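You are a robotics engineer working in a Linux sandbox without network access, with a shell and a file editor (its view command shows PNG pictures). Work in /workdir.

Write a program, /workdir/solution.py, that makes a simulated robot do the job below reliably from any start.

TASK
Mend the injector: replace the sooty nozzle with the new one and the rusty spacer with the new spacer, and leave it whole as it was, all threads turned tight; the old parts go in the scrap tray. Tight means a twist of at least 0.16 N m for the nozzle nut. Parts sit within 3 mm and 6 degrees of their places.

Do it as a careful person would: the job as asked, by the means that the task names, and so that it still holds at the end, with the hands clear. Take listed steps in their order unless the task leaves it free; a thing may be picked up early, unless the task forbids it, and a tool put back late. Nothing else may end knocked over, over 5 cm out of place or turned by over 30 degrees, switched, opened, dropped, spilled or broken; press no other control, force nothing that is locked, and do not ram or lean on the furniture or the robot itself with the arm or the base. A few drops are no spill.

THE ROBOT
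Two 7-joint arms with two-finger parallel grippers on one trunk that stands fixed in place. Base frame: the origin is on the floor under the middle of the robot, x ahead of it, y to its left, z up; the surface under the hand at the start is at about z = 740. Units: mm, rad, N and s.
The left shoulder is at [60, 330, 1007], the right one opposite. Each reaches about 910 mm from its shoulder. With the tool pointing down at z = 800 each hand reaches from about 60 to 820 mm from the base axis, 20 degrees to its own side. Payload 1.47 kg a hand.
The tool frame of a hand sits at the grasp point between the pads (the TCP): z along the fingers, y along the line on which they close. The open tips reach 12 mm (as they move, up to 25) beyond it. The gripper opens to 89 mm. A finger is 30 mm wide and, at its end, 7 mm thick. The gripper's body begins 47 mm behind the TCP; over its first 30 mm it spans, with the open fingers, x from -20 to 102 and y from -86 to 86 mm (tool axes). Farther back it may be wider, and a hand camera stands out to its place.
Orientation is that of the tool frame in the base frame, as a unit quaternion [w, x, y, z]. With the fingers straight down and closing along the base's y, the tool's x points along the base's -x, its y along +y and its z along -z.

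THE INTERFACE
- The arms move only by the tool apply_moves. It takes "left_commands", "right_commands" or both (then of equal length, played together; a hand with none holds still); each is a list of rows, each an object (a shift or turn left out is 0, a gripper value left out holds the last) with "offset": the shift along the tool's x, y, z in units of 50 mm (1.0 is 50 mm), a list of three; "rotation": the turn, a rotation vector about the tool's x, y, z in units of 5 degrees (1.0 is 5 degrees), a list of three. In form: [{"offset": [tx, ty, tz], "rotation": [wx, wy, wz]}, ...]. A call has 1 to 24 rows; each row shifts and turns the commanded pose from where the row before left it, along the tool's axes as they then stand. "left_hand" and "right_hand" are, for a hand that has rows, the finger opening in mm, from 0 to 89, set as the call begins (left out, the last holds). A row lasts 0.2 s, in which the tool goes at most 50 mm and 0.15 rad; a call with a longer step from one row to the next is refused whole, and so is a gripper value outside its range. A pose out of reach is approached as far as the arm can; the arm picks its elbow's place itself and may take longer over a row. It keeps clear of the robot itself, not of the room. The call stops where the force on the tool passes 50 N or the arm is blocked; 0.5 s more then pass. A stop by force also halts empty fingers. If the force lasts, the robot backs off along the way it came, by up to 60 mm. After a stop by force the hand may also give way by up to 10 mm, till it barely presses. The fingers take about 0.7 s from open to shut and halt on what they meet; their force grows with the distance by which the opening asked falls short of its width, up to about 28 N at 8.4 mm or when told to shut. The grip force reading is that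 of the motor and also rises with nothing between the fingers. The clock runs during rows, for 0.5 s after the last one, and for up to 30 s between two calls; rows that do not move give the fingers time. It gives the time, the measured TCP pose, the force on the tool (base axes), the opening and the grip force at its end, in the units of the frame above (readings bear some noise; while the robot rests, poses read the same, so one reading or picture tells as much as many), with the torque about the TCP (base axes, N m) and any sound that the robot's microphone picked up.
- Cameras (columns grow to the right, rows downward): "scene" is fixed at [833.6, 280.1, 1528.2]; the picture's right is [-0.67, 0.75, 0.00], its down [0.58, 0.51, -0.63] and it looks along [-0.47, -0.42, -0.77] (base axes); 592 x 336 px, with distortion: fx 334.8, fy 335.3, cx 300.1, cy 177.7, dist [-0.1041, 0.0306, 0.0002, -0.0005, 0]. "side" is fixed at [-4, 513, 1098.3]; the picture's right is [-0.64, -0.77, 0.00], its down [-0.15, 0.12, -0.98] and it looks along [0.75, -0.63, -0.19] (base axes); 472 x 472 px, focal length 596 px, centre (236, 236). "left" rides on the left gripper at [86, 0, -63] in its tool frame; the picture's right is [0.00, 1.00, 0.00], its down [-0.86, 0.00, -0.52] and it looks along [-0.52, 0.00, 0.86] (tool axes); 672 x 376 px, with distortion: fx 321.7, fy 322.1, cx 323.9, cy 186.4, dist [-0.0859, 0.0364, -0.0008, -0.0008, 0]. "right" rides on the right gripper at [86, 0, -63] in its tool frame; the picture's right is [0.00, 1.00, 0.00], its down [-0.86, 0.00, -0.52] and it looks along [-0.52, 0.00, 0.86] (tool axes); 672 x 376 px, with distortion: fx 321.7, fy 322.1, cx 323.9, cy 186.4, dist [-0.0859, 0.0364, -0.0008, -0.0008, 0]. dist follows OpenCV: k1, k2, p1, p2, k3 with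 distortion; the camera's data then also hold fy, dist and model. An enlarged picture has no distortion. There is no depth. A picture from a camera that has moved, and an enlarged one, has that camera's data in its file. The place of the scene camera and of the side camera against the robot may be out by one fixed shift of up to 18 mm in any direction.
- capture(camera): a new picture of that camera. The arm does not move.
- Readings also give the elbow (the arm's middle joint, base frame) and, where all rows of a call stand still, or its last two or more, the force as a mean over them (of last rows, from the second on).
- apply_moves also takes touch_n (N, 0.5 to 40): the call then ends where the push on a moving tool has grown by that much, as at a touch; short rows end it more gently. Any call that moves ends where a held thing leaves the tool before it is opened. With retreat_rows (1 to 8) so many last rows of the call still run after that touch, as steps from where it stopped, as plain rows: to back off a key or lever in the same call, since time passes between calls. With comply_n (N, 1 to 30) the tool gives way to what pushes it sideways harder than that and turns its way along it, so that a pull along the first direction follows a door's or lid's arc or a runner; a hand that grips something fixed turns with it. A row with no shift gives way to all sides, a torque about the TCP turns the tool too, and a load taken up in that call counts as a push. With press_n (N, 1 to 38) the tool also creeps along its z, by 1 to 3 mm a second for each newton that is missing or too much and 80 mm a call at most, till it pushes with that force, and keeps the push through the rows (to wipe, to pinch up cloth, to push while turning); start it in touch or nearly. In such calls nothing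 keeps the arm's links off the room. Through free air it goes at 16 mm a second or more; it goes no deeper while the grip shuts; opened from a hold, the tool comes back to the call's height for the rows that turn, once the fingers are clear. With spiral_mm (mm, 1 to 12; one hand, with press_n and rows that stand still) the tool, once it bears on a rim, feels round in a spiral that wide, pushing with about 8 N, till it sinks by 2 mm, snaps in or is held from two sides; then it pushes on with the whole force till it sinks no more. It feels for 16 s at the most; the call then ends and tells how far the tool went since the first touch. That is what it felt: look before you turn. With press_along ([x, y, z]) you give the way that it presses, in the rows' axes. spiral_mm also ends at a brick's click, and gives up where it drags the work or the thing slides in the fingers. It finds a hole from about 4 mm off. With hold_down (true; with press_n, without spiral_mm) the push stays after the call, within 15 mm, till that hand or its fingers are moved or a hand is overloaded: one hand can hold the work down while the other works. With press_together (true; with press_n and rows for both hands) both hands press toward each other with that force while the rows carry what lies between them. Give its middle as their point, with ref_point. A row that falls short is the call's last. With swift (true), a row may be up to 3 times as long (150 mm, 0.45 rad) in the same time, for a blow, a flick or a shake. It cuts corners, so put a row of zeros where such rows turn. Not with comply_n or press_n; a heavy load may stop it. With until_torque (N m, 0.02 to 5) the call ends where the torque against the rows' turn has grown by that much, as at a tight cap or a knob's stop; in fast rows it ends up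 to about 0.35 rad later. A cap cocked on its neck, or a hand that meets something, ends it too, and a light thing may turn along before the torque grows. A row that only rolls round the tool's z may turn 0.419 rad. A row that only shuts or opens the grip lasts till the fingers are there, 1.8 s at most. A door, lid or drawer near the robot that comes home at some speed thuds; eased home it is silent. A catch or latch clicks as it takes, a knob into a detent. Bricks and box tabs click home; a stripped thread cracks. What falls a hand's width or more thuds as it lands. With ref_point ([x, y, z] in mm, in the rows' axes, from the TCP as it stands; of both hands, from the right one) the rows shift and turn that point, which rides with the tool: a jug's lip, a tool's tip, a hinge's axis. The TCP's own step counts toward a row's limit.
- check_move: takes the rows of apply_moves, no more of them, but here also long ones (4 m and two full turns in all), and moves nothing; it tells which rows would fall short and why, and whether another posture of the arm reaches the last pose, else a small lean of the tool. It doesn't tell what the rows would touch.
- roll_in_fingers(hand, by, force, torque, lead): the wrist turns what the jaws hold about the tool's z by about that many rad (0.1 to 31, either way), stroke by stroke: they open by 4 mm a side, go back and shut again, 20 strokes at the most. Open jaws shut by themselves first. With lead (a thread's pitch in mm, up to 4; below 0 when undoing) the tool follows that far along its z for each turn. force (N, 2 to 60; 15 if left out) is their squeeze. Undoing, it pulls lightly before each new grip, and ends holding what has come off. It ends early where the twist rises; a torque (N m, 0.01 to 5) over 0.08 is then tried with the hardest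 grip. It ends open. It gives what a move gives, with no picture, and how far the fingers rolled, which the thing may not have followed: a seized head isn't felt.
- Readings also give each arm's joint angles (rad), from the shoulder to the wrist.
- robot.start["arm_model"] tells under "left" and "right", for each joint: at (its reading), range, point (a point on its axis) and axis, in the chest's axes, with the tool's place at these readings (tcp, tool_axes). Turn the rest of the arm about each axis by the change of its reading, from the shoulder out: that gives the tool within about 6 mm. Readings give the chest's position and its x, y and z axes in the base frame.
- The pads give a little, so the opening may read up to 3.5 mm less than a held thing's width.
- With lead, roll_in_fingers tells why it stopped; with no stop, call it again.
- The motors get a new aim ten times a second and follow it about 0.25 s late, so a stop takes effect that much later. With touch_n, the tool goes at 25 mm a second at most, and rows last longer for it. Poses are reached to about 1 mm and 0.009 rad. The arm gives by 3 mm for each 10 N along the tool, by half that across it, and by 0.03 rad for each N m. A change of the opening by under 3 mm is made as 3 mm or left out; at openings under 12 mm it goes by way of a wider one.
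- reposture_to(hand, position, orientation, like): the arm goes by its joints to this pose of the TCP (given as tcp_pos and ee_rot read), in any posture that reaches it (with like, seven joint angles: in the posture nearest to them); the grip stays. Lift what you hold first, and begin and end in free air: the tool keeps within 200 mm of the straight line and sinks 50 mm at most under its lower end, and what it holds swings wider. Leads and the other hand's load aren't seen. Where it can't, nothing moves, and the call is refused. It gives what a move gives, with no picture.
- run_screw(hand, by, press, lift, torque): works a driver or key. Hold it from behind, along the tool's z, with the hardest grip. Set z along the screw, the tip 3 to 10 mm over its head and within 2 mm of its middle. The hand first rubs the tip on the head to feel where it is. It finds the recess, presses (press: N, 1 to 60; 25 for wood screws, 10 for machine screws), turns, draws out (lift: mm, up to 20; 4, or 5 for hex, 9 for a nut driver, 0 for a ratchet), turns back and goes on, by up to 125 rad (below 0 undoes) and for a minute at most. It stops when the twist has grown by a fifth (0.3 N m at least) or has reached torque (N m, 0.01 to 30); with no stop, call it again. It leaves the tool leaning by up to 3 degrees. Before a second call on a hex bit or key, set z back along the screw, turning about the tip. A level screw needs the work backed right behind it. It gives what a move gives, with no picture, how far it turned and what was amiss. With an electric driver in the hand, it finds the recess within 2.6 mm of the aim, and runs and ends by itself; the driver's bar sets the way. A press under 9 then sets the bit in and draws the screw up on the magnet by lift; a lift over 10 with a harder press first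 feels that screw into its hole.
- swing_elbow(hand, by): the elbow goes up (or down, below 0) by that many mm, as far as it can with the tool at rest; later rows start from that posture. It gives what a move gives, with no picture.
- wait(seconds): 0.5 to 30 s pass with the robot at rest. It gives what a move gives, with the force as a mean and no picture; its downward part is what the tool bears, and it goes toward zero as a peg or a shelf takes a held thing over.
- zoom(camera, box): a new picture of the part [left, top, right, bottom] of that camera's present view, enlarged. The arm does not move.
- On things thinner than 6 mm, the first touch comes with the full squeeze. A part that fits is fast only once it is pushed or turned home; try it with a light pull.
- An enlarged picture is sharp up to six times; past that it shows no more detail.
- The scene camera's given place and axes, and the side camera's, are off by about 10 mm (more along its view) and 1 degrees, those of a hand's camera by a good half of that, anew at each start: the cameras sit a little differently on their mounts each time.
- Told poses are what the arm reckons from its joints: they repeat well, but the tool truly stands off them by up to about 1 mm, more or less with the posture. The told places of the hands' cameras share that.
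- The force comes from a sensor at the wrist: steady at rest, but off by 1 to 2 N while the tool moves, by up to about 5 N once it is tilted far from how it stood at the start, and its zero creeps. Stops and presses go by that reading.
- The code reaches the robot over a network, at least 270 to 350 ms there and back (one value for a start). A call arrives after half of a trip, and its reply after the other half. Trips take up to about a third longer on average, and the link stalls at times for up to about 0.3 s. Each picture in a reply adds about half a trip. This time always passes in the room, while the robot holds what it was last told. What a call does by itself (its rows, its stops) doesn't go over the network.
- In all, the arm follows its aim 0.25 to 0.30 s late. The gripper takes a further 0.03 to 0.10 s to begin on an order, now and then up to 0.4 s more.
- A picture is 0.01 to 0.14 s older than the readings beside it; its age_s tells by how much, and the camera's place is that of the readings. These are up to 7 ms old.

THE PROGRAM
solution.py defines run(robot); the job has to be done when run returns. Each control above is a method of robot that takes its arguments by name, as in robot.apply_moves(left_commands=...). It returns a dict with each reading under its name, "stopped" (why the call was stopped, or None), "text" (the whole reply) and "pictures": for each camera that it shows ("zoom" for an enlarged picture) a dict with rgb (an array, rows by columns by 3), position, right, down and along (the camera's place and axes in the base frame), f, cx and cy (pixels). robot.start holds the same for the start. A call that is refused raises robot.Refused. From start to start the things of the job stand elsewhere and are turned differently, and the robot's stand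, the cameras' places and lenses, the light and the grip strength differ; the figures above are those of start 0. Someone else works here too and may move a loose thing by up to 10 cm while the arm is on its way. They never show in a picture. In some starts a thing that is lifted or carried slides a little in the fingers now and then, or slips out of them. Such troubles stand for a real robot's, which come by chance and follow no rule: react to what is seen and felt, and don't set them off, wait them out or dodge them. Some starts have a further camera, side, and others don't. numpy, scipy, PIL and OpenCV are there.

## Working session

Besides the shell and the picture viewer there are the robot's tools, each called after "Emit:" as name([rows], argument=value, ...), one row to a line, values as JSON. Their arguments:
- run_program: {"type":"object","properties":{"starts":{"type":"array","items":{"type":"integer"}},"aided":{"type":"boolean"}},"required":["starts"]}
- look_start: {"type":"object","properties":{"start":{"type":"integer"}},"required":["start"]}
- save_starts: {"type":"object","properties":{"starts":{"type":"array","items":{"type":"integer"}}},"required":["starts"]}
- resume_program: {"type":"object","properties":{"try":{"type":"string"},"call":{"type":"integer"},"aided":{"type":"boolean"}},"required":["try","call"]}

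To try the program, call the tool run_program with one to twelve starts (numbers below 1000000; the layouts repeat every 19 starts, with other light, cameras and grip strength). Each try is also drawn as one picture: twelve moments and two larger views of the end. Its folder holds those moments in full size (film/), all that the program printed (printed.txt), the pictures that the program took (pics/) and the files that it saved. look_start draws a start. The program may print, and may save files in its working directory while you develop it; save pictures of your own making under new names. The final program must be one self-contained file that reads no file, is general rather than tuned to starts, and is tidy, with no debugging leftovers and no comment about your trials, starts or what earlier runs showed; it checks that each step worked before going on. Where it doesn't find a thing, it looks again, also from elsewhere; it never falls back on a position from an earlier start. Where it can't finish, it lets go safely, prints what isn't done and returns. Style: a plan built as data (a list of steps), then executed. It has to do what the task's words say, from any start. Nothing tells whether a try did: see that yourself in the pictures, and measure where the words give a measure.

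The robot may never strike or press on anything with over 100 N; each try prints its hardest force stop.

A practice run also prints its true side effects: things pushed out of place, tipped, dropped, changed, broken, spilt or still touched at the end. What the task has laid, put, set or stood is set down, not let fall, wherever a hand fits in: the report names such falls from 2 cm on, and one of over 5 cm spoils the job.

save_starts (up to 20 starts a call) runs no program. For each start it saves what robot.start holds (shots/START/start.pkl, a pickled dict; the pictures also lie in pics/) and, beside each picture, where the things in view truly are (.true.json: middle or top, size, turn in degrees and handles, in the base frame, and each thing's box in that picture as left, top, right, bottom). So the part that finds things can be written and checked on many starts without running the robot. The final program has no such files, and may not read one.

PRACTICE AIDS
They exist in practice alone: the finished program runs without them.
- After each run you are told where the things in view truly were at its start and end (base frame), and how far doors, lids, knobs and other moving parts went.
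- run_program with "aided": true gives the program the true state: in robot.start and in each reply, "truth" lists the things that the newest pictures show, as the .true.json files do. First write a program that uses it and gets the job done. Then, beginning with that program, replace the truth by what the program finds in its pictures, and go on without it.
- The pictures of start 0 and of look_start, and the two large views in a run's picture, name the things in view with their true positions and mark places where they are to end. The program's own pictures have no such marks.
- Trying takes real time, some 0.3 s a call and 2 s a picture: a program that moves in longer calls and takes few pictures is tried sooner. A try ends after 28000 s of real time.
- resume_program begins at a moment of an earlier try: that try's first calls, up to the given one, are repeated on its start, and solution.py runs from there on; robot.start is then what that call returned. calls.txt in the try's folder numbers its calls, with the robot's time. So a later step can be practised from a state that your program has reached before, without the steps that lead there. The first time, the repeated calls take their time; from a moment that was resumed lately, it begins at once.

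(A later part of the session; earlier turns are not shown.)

View /workdir/runs/007_start7/film.png

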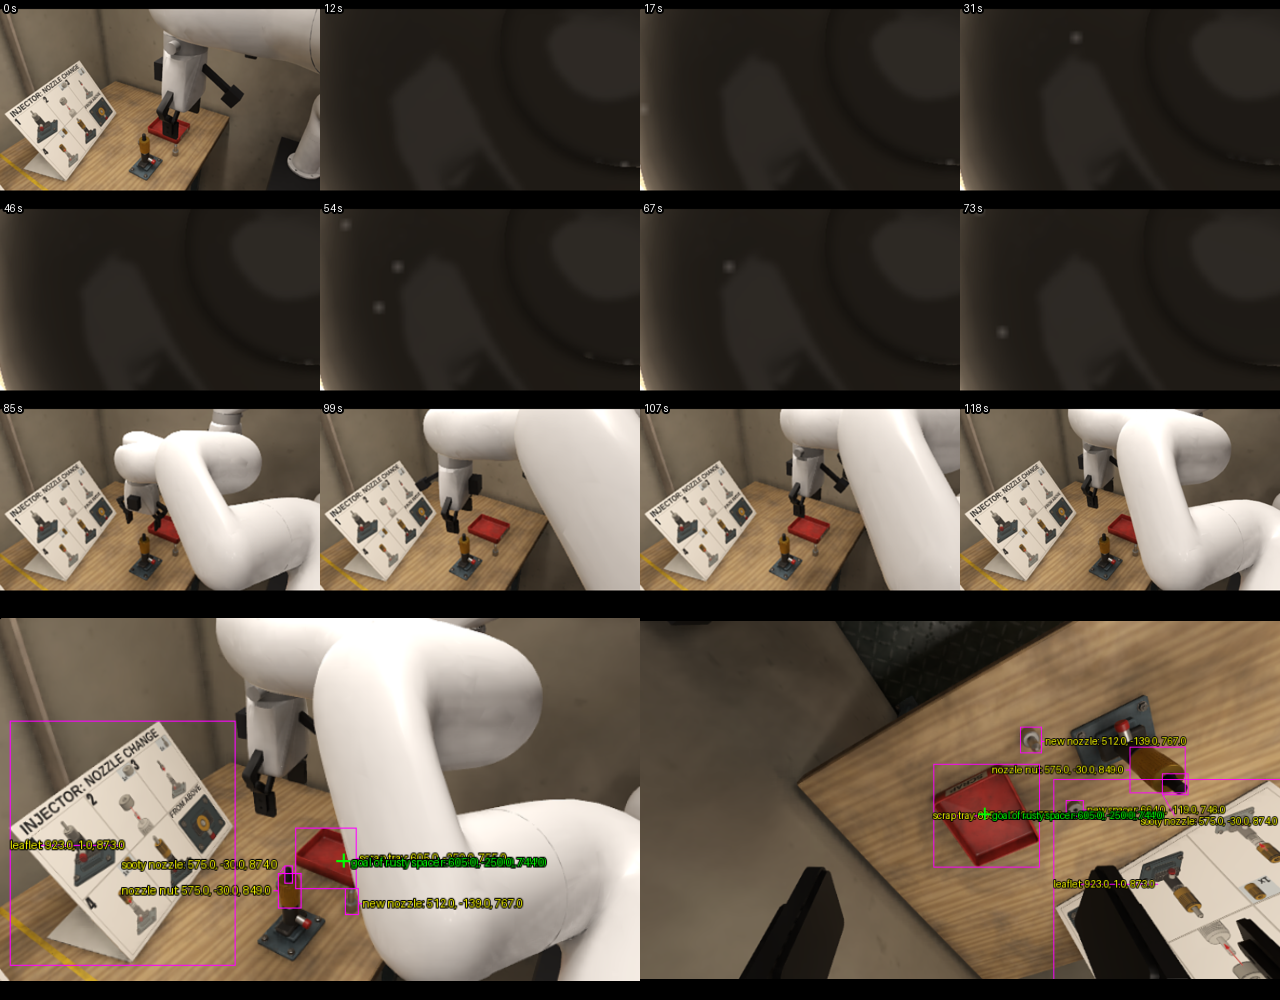

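```bash
cd /workdir; for s in 0 4 7 11 15; do echo == $s; grep "^r " runs/007_start$s/printed.txt | sed -E 's/ z \[.*open/ open/' | cut -c1-215 | awk '/leant/{print prev; print; c++} {prev=$0}' | head -8; done; grep "^r " runs/007_start15/printed.txt | sed -E 's/ z \[.*open/ open/' | cut -c1-150 | tail -4
```

```text
== 0
r GO [ 450. -200. 1130.] -0.32 t 4.0 p [ 450.2 -200.2 1129.7] yaw -0.32 open 88.8 0.0 j7 -2.508 elb [52.3, -330.1, 1305.2] []
r GO [ 280. -200. 1130.] -0.11 t 9.7 p [ 282.5 -199.4 1127.2] yaw -0.11 open 88.8 0.0 j7 -2.623 elb [-91.1, -366.9, 1260.9] ['the right forearm leant on something, up to 25 N', 'stops so far: 1', 'stopped in row 5 (
r GO [ 475.  -30. 1049.] -0.12 t 64.8 p [ 474.4  -29.9 1048.5] yaw -0.12 open 88.8 0.0 j7 -2.424 elb [123.1, -272.9, 1292.0] ['stops so far: 1']
r GO [ 280. -330. 1130.] -0.74 t 67.1 p [ 382.6 -151.7 1074.4] yaw -0.37 open 88.8 0.4 j7 -2.135 elb [36.9, -387.1, 1298.0] ['the right forearm leant on something, up to 150 N', 'hardest press of base, trunk or arm 
== 4
r GO [ 450. -200. 1130.] -0.32 t 4.4 p [ 450.8 -200.9 1130.6] yaw -0.32 open 88.8 0.1 j7 -2.47 elb [56.2, -343.1, 1303.6] []
r GO [ 280. -200. 1130.] -0.11 t 9.7 p [ 366.9 -198.3 1128.4] yaw -0.21 open 88.8 0.0 j7 -2.466 elb [-8.8, -380.1, 1292.2] ['the right forearm leant on something, up to 31 N', 'stops so far: 1', 'stopped in row 4 (r
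r GO [ 280. -200. 1130.] -0.11 t 9.7 p [ 366.9 -198.3 1128.4] yaw -0.21 open 88.8 0.0 j7 -2.466 elb [-8.8, -380.1, 1292.2] ['the right forearm leant on something, up to 31 N', 'stops so far: 1', 'stopped in row 4 (r
r GO [ 375.  -30. 1049.] 0.02 t 14.9 p [ 376.1  -31.9 1049.8] yaw 0.01 open 88.8 0.0 j7 -2.41 elb [62.9, -323.8, 1305.0] ['the right forearm leant on something, up to 23 N', 'stops so far: 1']
r GO [ 375.  -30. 1049.] -4.78 t 31.6 p [ 375.5  -30.8 1049.6] yaw 1.50 open 88.8 0.1 j7 2.356 elb [56.1, -315.1, 1304.1] ['stops so far: 1']
r GO [ 315. -120. 1049.] -3.25 t 35.3 p [ 314.8 -118.7 1048.1] yaw 3.04 open 88.8 0.0 j7 0.78 elb [-16.0, -389.0, 1289.1] ['the right forearm leant on something, up to 19 N', 'stops so far: 1']
r GO [ 315. -120. 1049.] -3.25 t 35.3 p [ 314.8 -118.7 1048.1] yaw 3.04 open 88.8 0.0 j7 0.78 elb [-16.0, -389.0, 1289.1] ['the right forearm leant on something, up to 19 N', 'stops so far: 1']
r GO [ 315. -120. 1049.] -1.65 t 38.0 p [ 316.8 -120.5 1048.6] yaw -3.11 open 88.8 0.0 j7 0.618 elb [-21.0, -380.0, 1289.0] ['the right forearm leant on something, up to 52 N', 'hardest press of base, trunk or arm s
== 7
r GO [ 450. -200. 1130.] -0.32 t 4.1 p [ 450.6 -200.2 1129.9] yaw -0.32 open 88.7 0.0 j7 -2.506 elb [52.9, -329.9, 1305.1] []
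r GO [ 280. -200. 1130.] -0.11 t 9.3 p [ 279.3 -198.3 1128.3] yaw -0.10 open 88.7 0.0 j7 -2.588 elb [-87.0, -380.2, 1261.0] ['the right forearm leant on something, up to 25 N']
r GO [ 280. -200. 1130.] -0.11 t 9.3 p [ 279.3 -198.3 1128.3] yaw -0.10 open 88.7 0.0 j7 -2.588 elb [-87.0, -380.2, 1261.0] ['the right forearm leant on something, up to 25 N']
r GO [ 575.  -30. 1049.] -0.21 t 14.7 p [ 575.6  -30.2 1050.5] yaw -0.22 open 88.7 0.1 j7 -2.354 elb [215.8, -254.0, 1249.0] ['the right forearm leant on something, up to 21 N']
r GO [ 575.  -30. 1049.] -0.22 t 70.5 p [ 574.9  -29.8 1048.7] yaw -0.22 open 88.7 0.2 j7 -2.442 elb [200.9, -232.8, 1249.9] []
r GO [ 280. -330. 1130.] -0.74 t 73.2 p [ 403.4 -203.2 1094.8] yaw -0.52 open 88.7 0.1 j7 -2.178 elb [17.0, -379.9, 1297.0] ['the right forearm leant on something, up to 35 N', 'stops so far: 1', 'stopped in row 10 
== 11
r GO [ 450. -200. 1130.] -0.32 t 3.8 p [ 450.2 -200.5 1130.5] yaw -0.32 open 88.8 0.0 j7 -2.468 elb [56.1, -343.1, 1304.0] []
r GO [ 280. -200. 1130.] -0.11 t 9.3 p [ 367.2 -198.3 1128. ] yaw -0.21 open 88.8 0.1 j7 -2.506 elb [-14.9, -367.1, 1293.1] ['the right forearm leant on something, up to 22 N', 'stops so far: 1', 'stopped in row 4 (
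r GO [ 315. -120. 1049.] -3.25 t 33.6 p [ 314.9 -119.6 1048.9] yaw 3.03 open 88.8 0.1 j7 0.749 elb [-24.9, -378.0, 1288.0] ['stops so far: 1']
r GO [ 315. -120. 1049.] -1.65 t 37.1 p [ 315.9 -119.8 1048.7] yaw -2.55 open 88.8 0.0 j7 0.056 elb [-22.0, -378.1, 1289.2] ['the right forearm leant on something, up to 63 N', 'hardest press of base, trunk or arm s
r GO [ 375.  -30. 1049.] 0.02 t 61.7 p [ 375.   -31.1 1049.2] yaw 0.02 open 88.3 0.1 j7 -2.37 elb [73.0, -333.0, 1303.9] ['hardest press of base, trunk or arm so far: 62 N', 'stops so far: 2']
r GO [ 280. -330. 1130.] -0.74 t 64.2 p [ 349.7 -107.1 1068.4] yaw -0.17 open 88.3 0.0 j7 -2.258 elb [22.0, -383.1, 1297.2] ['the right forearm leant on something, up to 37 N', 'hardest press of base, trunk or arm s
== 15
r GO [ 375. -130.  889.] -0.18 t 65.7 p [ 374.9 -129.9  900.5] yaw -0.18 open 20.1 0.0 j7 -2.384 elb [47.0, -341.1, 1304.0] ["stopped in row 13 (right
r STILL {} t 67.2 p [ 374.9 -129.9  900.5] yaw -0.18 open 20.1 0.1 j7 -2.384 elb [47.0, -341.1, 1304.0] []
r GO [ 375. -130. 1049.] -0.18 t 69.1 p [ 375.4 -130.3 1049.1] yaw -0.18 open 88.7 0.0 j7 -2.393 elb [16.9, -362.0, 1300.0] []
r GO [ 280. -330. 1130.] -0.74 t 71.3 p [ 280.3 -331.4 1130.3] yaw -0.74 open 88.7 0.0 j7 -2.194 elb [-111.1, -404.1, 1239.0] []
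```

```bash
cd /workdir; ls; ls dev runs | head -60; cat dev/base2.py
```

```text
dev
pics
runs
shots
solution.py
start0
view
dev:
base.py
base2.py
col.py
mont.py
show.py

runs:
002_start0
003_start0
004_start0
005_start0
006_start0
007_start0
007_start11
007_start14
007_start15
007_start4
007_start7
import numpy as np, cv2, pickle, time
from scipy.spatial.transform import Rotation as Ro
np.set_printoptions(precision=2,suppress=True,linewidth=200)
def rot(v): return Ro.from_rotvec(v).as_matrix()
def attitude(yaw,lean=0.): return rot([0,0,yaw])@np.diag([-1.,1,-1])@rot([0,lean,0])
def wrap(a): return (a+np.pi)%(2*np.pi)-np.pi
class H:
    def __init__(s,b,side):
        s.b=b; s.side=side; s.sh=np.array([60,330 if side=='left' else -330]); s.sign=-1 if side=='left' else 1; s.sync()
    def pose(s):
        r=s.b.r; q=r[s.side+'_ee_rot']
        return np.array(r[s.side+'_tcp_pos'],float),Ro.from_quat(list(q[1:])+[q[0]]).as_matrix()
    def sync(s): s.p,s.R=s.pose()
    def az(s,p): return np.arctan2(p[1]-s.sh[1],p[0]-s.sh[0])
    def yaw_at(s,p,j7): return s.az(p)-np.pi-s.sign*j7
    def show(s,tag=''):
        r=s.b.r; h=s.side; p,R=s.pose()
        extra=[l[:230] for l in r['text'].split('\n') if not l.startswith(('left_','right_','time','chest','right joints','left joints'))]
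        print(h[0],tag,'t',r['time'],'p',p,'yaw %.2f'%np.arctan2(-R[0,1],R[1,1]),'z',R[:,2]*100,'F',r.get(h+'_mean force',r[h+'_contact_force']),'T',r[h+'_ft_torque'],'open',r[h+'_opening'],r[h+'_gripper_force'],'j7',r[h+'_joint angles'][6],'elb',r[h+'_elbow'],extra)
    def go(s,p,yaw=None,lean=0.,step=35,pad=0,opening=None,**kw):
        p=np.array(p,float); h=s.side
        y0=np.arctan2(-s.R[0,1],s.R[1,1]); l0=Ro.from_matrix(attitude(y0).T@s.R).as_rotvec()[1]
        if yaw is None: yaw=y0
        j=s.b.r[h+'_joint angles'][6]; daz=s.az(p)-s.az(s.p)
        dy=wrap(yaw-y0)
        if abs(dy)>0.05 or abs(daz)>0.3:
            dy=daz-s.sign*(wrap(j+s.sign*(daz-dy))-j)
        n=int(max(np.ceil(np.linalg.norm(p-s.p)/step),np.ceil(np.hypot(dy,lean-l0)/0.13),1))
        rows=[]; pp,RR=s.p,s.R
        for k in range(1,n+1):
            pk=s.p+(p-s.p)*k/n; Rk=attitude(y0+dy*k/n,l0+(lean-l0)*k/n)
            rows.append({'offset':list(RR.T@(pk-pp)/50),'rotation':list(np.degrees(Ro.from_matrix(RR.T@Rk).as_rotvec())/5)}); pp,RR=pk,Rk
        rows+=[{}]*pad
        if opening is not None: kw[h+'_hand']=opening
        for k in range(0,len(rows),24):
            r=s.b.up(s.b.robot.apply_moves(**{h+'_commands':rows[k:k+24]},**kw))
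            if r['stopped']: break
        m,M=s.pose()
        if r['stopped'] or np.linalg.norm(m-p)>3: s.sync()
        else: s.p=pp+0.4*(m-pp); s.R=RR@rot(0.3*Ro.from_matrix(RR.T@M).as_rotvec())
        s.show('GO %s %.2f'%(p,yaw))
        return r
    def grip(s,w,n=1,**kw):
        r=s.b.up(s.b.robot.apply_moves(**{s.side+'_commands':[{}]*n,s.side+'_hand':w},**kw)); s.show('GRIP %s'%w); return r
    def still(s,n=3,**kw):
        r=s.b.up(s.b.robot.apply_moves(**{s.side+'_commands':[{}]*n},**kw)); s.show('STILL %s'%kw)
        if kw: s.sync()
        return r
    def roll(s,**kw):
        r=s.b.up(s.b.robot.roll_in_fingers(hand=s.side,**kw)); s.show('ROLL %s'%kw); s.sync(); return r
    def zoom(s,box,tag=''):
        r=s.b.up(s.b.robot.zoom(camera=s.side,box=[float(x) for x in box])); pic=r['pictures']['zoom']
        s.b.log.append(dict(tag=tag,cam=s.side,pic=pic,truth=dict(s.b.truth),r={k:v for k,v in s.b.r.items() if k not in('pictures','truth')})); return pic
    def wide(s,tag=''): return s.zoom([0,0,672,376],tag)
    def look(s,P,half,tag=''):
        p,R=s.pose(); q=R.T@(np.array(P)-p)-[86,0,-63]
        d=q@[-0.517,0,0.856]; u=324+322*q[1]/d; v=186+322*(q@[-0.856,0,-0.517])/d; w=322*half/d
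        return s.zoom([max(u-w,0),max(v-w,0),min(u+w,672),min(v+w,376)],tag)
class B:
    def __init__(s,robot):
        s.robot=robot; s.r=robot.start; s.truth={}; s.up(robot.start); s.log=[]; s.L=H(s,'left'); s.R=H(s,'right')
    def up(s,r):
        if 'left_tcp_pos' in r: s.r=r
        for t in r.get('truth',[]):
            if 'centre' in t: s.truth[t['name']]=t
        return r
    def save(s): pickle.dump(s.log,open('log.pkl','wb'))
    def at(s,n): return np.array(s.truth[n]['centre'])
    def tr(s,*names):
        for n,t in s.truth.items():
            if any(k in n for k in names): print('   TRUE',n,t['centre'],t['yaw'],t['tilt'],t['foot_top_z'])
```

```bash
cd /workdir; cat shots/0/pics/*scene*.true.json 2>/dev/null | head -150; ls shots/0 shots/0/pics
```

```text
{"time_s": 0.0, "things": [{"name": "new spacer", "centre": [579.0, -68.0, 746.0], "size": [24.0, 24.0, 12.0], "yaw": 162.0, "tilt": 0, "foot_top_z": [740.0, 752.0], "box": [259, 242, 269, 252]}, {"name": "new nozzle", "centre": [449.0, 122.0, 767.0], "size": [24.0, 24.0, 54.0], "yaw": -9.0, "tilt": 0, "foot_top_z": [740.0, 794.0], "box": [347, 248, 358, 264]}, {"name": "nozzle nut", "centre": [475.0, -30.0, 849.0], "size": [35.0, 35.0, 51.0], "yaw": -90.0, "tilt": 0, "foot_top_z": [823.0, 874.0], "box": [294, 197, 309, 220]}, {"name": "sooty nozzle", "centre": [475.0, -30.0, 874.0], "size": [24.0, 24.0, 54.0], "yaw": -90.0, "tilt": 0, "foot_top_z": [847.0, 901.0], "box": [299, 195, 305, 205]}, {"name": "scrap tray", "top": [505.0, -250.0, 744.0], "size": [110.0, 140.0], "yaw": -90.0}, {"name": "scrap tray", "centre": [505.0, -250.0, 755.0], "size": [120.0, 150.0, 30.0], "yaw": -90.0, "tilt": 0, "foot_top_z": [740.0, 770.0], "box": [207, 165, 272, 220]}]}shots/0:
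pics
start.pkl

shots/0/pics:
000_left.json
000_left.png
000_left.true.json
000_right.json
000_right.png
000_right.true.json
000_scene.json
000_scene.png
000_scene.true.json
000_side.json
000_side.png
000_side.true.json
```

View /workdir/start0/pics/000_scene.png

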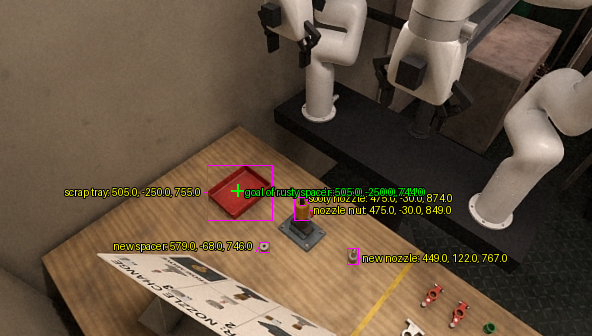

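```bash
cd /workdir; cat dev/show.py dev/mont.py; ls runs/007_start15 runs/007_start15/pics | head -80; python -c "
import pickle
s=pickle.load(open('shots/0/start.pkl','rb'))
print(s.keys())
import pprint
pprint.pprint(s['arm_model'])
print(s['text'])
"
```

```text
import sys,glob; sys.path.insert(0,'/workdir/dev')
from mont import *
run=sys.argv[1]; sel=sys.argv[2:] 
fs=sorted(glob.glob(f'/workdir/runs/{run}*/pics/*.png'))
fs=[f for f in fs if not f.split('/')[-1].startswith('000')]
if sel:
    lo,hi=int(sel[0]),int(sel[1]); fs=[f for f in fs if lo<=int(f.split('/')[-1].split('_')[0])<=hi]
ims=[]
for f in fs:
    i=cv2.imread(f)[:,:,::-1].copy()
    if i.shape[0]>378: i=cv2.resize(i,(378,378))
    cv2.putText(i,f.split('/')[-1],(5,20),0,0.6,(255,255,0),2); ims.append(i)
print(len(ims))
mont(ims,3 if len(ims)<=12 else 4,'/workdir/view/a.png',1.0 if len(ims)<=12 else 0.7)
import sys, pickle, numpy as np, cv2
def mont(ims, cols, path, scale=1.0):
    h=max(i.shape[0] for i in ims); w=max(i.shape[1] for i in ims)
    rows=(len(ims)+cols-1)//cols
    M=np.zeros((rows*h,cols*w,3),np.uint8)
    for k,i in enumerate(ims):
        M[(k//cols)*h:(k//cols)*h+i.shape[0],(k%cols)*w:(k%cols)*w+i.shape[1]]=i
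    if scale!=1: M=cv2.resize(M,None,fx=scale,fy=scale,interpolation=cv2.INTER_AREA if scale<1 else cv2.INTER_CUBIC)
    cv2.imwrite(path,M[:,:,::-1])
runs/007_start15:
calls.txt
film
film.png
log.pkl
pics
printed.txt
solution.py

runs/007_start15/pics:
000_left.json
000_left.png
000_right.json
000_right.png
000_scene.json
000_scene.png
000_side.json
000_side.png
002_zoom.json
002_zoom.png
007_zoom.json
007_zoom.png
009_zoom.json
009_zoom.png
011_zoom.json
011_zoom.png
015_zoom.json
015_zoom.png
018_zoom.json
018_zoom.png
020_zoom.json
020_zoom.png
023_zoom.json
023_zoom.png
025_zoom.json
025_zoom.png
028_zoom.json
028_zoom.png
030_zoom.json
030_zoom.png
033_zoom.json
033_zoom.png
035_zoom.json
035_zoom.png
038_zoom.json
038_zoom.png
039_zoom.json
039_zoom.png
041_zoom.json
041_zoom.png
042_zoom.json
042_zoom.png
053_zoom.json
053_zoom.png
055_zoom.json
055_zoom.png
058_zoom.json
058_zoom.png
060_zoom.json
060_zoom.png
063_zoom.json
063_zoom.png
065_zoom.json
065_zoom.png
068_zoom.json
068_zoom.png
070_zoom.json
070_zoom.png
073_zoom.json
073_zoom.png
075_zoom.json
075_zoom.png
076_zoom.json
076_zoom.png
079_zoom.json
079_zoom.png
080_zoom.json
080_zoom.png
dict_keys(['stopped', 'text', 'time', 'left_tcp_pos', 'left_ee_rot', 'left_contact_force', 'left_ft_torque', 'left_opening', 'left_gripper_force', 'left_joint angles', 'left_elbow', 'right_tcp_pos', 'right_ee_rot', 'right_contact_force', 'right_ft_torque', 'right_opening', 'right_gripper_force', 'right_joint angles', 'right_elbow', 'chest position', 'chest axes', 'pictures', 'arm_model'])
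{'left': {'at': [0.90443,
                 -0.31015,
                 -0.24923,
                 1.76069,
                 -0.07645,
                 1.68267,
                 -2.48238],
          'axis': [[0.0, 0.0, -1.0],
                   [0.786, 0.6182, 0.0],
                   [0.1887, -0.2399, -0.9523],
                   [0.6166, 0.7837, -0.0753],
                   [-0.7862, 0.6079, -0.1108],
                   [0.6116, 0.7911, 0.0005],
                   [0.0003, -0.0009, 1.0]],
          'point': [[60.0, 330.0, 0.0],
                    [60.0, 330.0, 0.0],
                    [4.7, 400.3, 279.0],
                    [44.8, 370.2, 294.5],
                    [310.9, 171.9, 409.3],
                    [310.9, 171.9, 409.3],
                    [371.0, 125.5, 312.2]],
          'range': [[-3.05433, 3.05433],
                    [-2.02458, 2.05949],
                    [-3.05433, 3.05433],
                    [-0.05236, 3.15905],
                    [-3.05433, 3.05433],
                    [-1.65806, 3.10669],
                    [-3.05433, 3.05433]],
          'slides': [False, False, False, False, False, False, False],
          'tcp': [371.0, 125.6, 162.4],
          'tool_axes': [[-1.0, -0.0012, 0.0003],
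                        [-0.0012, 1.0, 0.0009],
                        [-0.0003, 0.0009, -1.0]]},
 'right': {'at': [0.36006,
                  -0.50929,
                  0.0672,
                  1.99526,
                  0.03159,
                  1.65335,
                  -2.72132],
           'axis': [[0.0, 0.0, 1.0],
                    [-0.3523, 0.9359, 0.0],
                    [-0.4563, -0.1718, 0.8731],
                    [-0.4064, 0.9131, -0.0327],
                    [0.9093, 0.4077, 0.0838],
                    [-0.409, 0.9125, -0.0013],
                    [0.0017, -0.0006, -1.0]],
           'point': [[60.0, -330.0, 0.0],
                     [60.0, -330.0, 0.0],
                     [-73.7, -380.3, 255.8],
                     [-32.1, -360.9, 281.4],
                     [272.3, -221.6, 387.3],
                     [272.3, -221.6, 387.3],
                     [341.8, -190.6, 290.4]],
           'range': [[-3.05433, 3.05433],
                     [-2.02458, 2.05949],
                     [-3.05433, 3.05433],
                     [-0.05236, 3.15905],
                     [-3.05433, 3.05433],
                     [-1.65806, 3.10669],
                     [-3.05433, 3.05433]],
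           'slides': [False, False, False, False, False, False, False],
           'tcp': [342.1, -190.7, 140.6],
           'tool_axes': [[-1.0, -0.001, -0.0017],
                         [-0.001, 1.0, -0.0006],
                         [0.0017, -0.0006, -1.0]]}}
time: 0.0
left_tcp_pos: [370.8, 125.8, 1169.3]
left_ee_rot: [0.0, -0.001, 1.0, 0.001]
left_contact_force: [0.1, 0.0, 0.1]
left_ft_torque: [0.0, 0.01, 0.0]
left_opening: 88.8
left_gripper_force: 0.0
left_joint angles: [0.904, -0.311, -0.25, 1.761, -0.077, 1.682, -2.482]
left_elbow: [45.0, 370.2, 1302.0]
right_tcp_pos: [342.2, -190.6, 1147.5]
right_ee_rot: [0.001, -0.001, 1.0, 0.0]
right_contact_force: [0.0, 0.1, 0.1]
right_ft_torque: [-0.02, 0.0, 0.0]
right_opening: 88.8
right_gripper_force: 0.1
right_joint angles: [0.36, -0.51, 0.066, 1.995, 0.031, 1.653, -2.721]
right_elbow: [-32.0, -361.0, 1288.0]
chest position: [-0.1, 0.1, 1006.8]
chest axes: [[1.0, 0.0004, 0.0], [-0.0004, 1.0, 0.0], [0.0, 0.0, 1.0]]
```

```bash
cd /workdir; python dev/show.py 007_start15 0 42
```

```text
17
```

View /workdir/view/a.png

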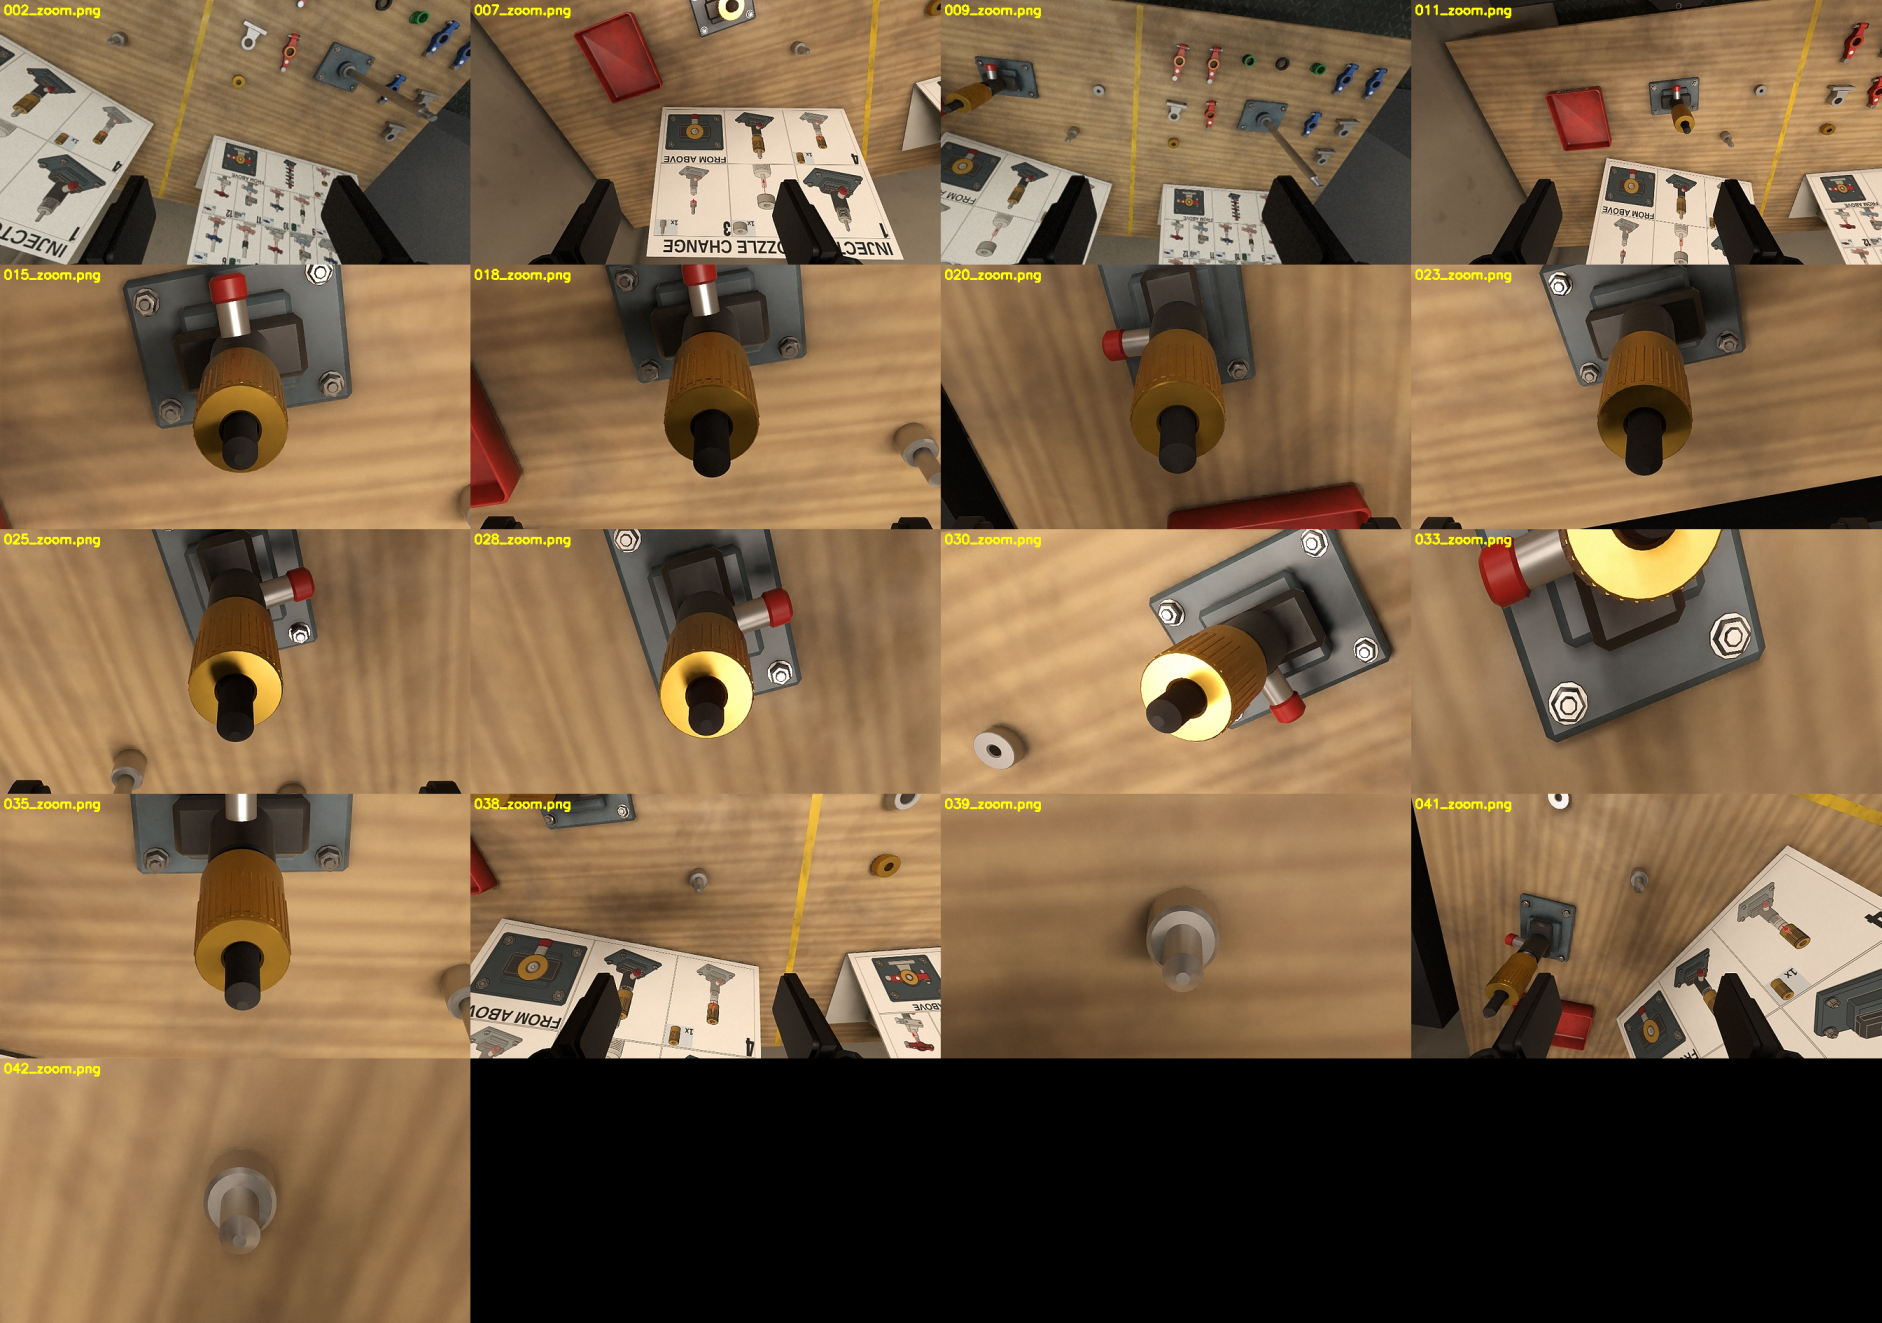

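```bash
cd /workdir; python dev/show.py 006_start0; python -c "
import pickle
L=pickle.load(open('runs/006_start0/log.pkl','rb'))
for i,e in enumerate(L): print(i,e['tag'],e['cam'],e['r'][e['cam']+'_tcp_pos'],e['r'][e['cam']+'_opening'],round(e['pic']['f']))
"; sed -n '/^def run/,$p' runs/006_start0/solution.py
```

```text
22
0  right [579.0, -67.1, 799.7] 49.7 322
1  right [579.0, -67.1, 799.7] 49.7 703
2  right [578.5, -67.4, 766.6] 23.2 663
3  right [578.4, -67.8, 898.6] 23.2 663
4  right [475.0, -30.0, 885.9] 23.2 663
def run(robot):
    b=B(robot); h='right'
    SZ=[290,250,360,350]; HZ=[200,200,450,376]
    b.go(h,[579,-68,930]); b.go(h,[579,-68,800],right_hand=50); b.cap(h); b.zoom(h,[220,130,430,300])
    b.go(h,[579,-68,767]); b.grip(h,0); b.zoom(h,HZ)
    b.go(h,[579,-68,900],step=20); b.zoom(h,HZ)
    b.go(h,[475,-30,900]); b.go(h,[475,-30,887],pad=2); b.zoom(h,HZ); b.zoom('side',SZ); b.tr('new spacer')
    b.go(h,[475,-30,858],step=1.5,touch_n=3); b.still(h); b.tr('new spacer')
    b.grip(h,40); b.go(h,[475,-30,900],step=20);  b.zoom(h,[220,130,430,300]); b.tr('new spacer')
    b.go(h,[449,122,900]); b.go(h,[449,122,830],right_hand=50); b.cap(h); b.zoom(h,[220,130,430,300])
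    b.go(h,[449,122,768]); b.grip(h,0); b.zoom(h,HZ)
    b.go(h,[449,122,900],step=20); b.zoom(h,HZ)
    b.go(h,[475,-30,900]); b.go(h,[475,-30,888],pad=2); b.zoom(h,HZ); b.zoom('side',SZ); b.tr('new')
    b.go(h,[475,-30,870],step=1.5,touch_n=3); b.still(h); b.tr('new')
    b.grip(h,40); b.go(h,[475,-30,940],step=20);  b.zoom(h,[220,130,430,300]); b.tr('new','nozzle nut')
    b.go(h,[379,-131,940]); b.go(h,[379,-131,830],right_hand=60); b.zoom(h,[220,130,430,300]);b.tr('nozzle nut')
    b.go(h,[379,-131,780]); b.grip(h,0); b.zoom(h,HZ)
    b.go(h,[379,-131,960],step=20); b.zoom(h,HZ)
    b.go(h,[475,-30,960]); b.go(h,[475,-30,945],pad=2); b.zoom(h,HZ); b.zoom('side',SZ); b.tr('new','nozzle nut')
    b.go(h,[475,-30,860],step=3,touch_n=4); b.still(h); b.zoom('side',SZ); b.tr('new','nozzle nut')
    for k in range(4):
        r=b.roll(h,by=31,force=25,lead=1.5,torque=0.25); b.zoom('side',SZ); b.tr('new','nozzle nut')
        if r['stopped']: break
    b.save()Traceback (most recent call last):
  File "<string>", line 4, in <module>
    for i,e in enumerate(L): print(i,e['tag'],e['cam'],e['r'][e['cam']+'_tcp_pos'],e['r'][e['cam']+'_opening'],round(e['pic']['f']))
                                                       ~~~~~~^^^^^^^^^^^^^^^^^^^^^
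KeyError: 'side_tcp_pos'
```

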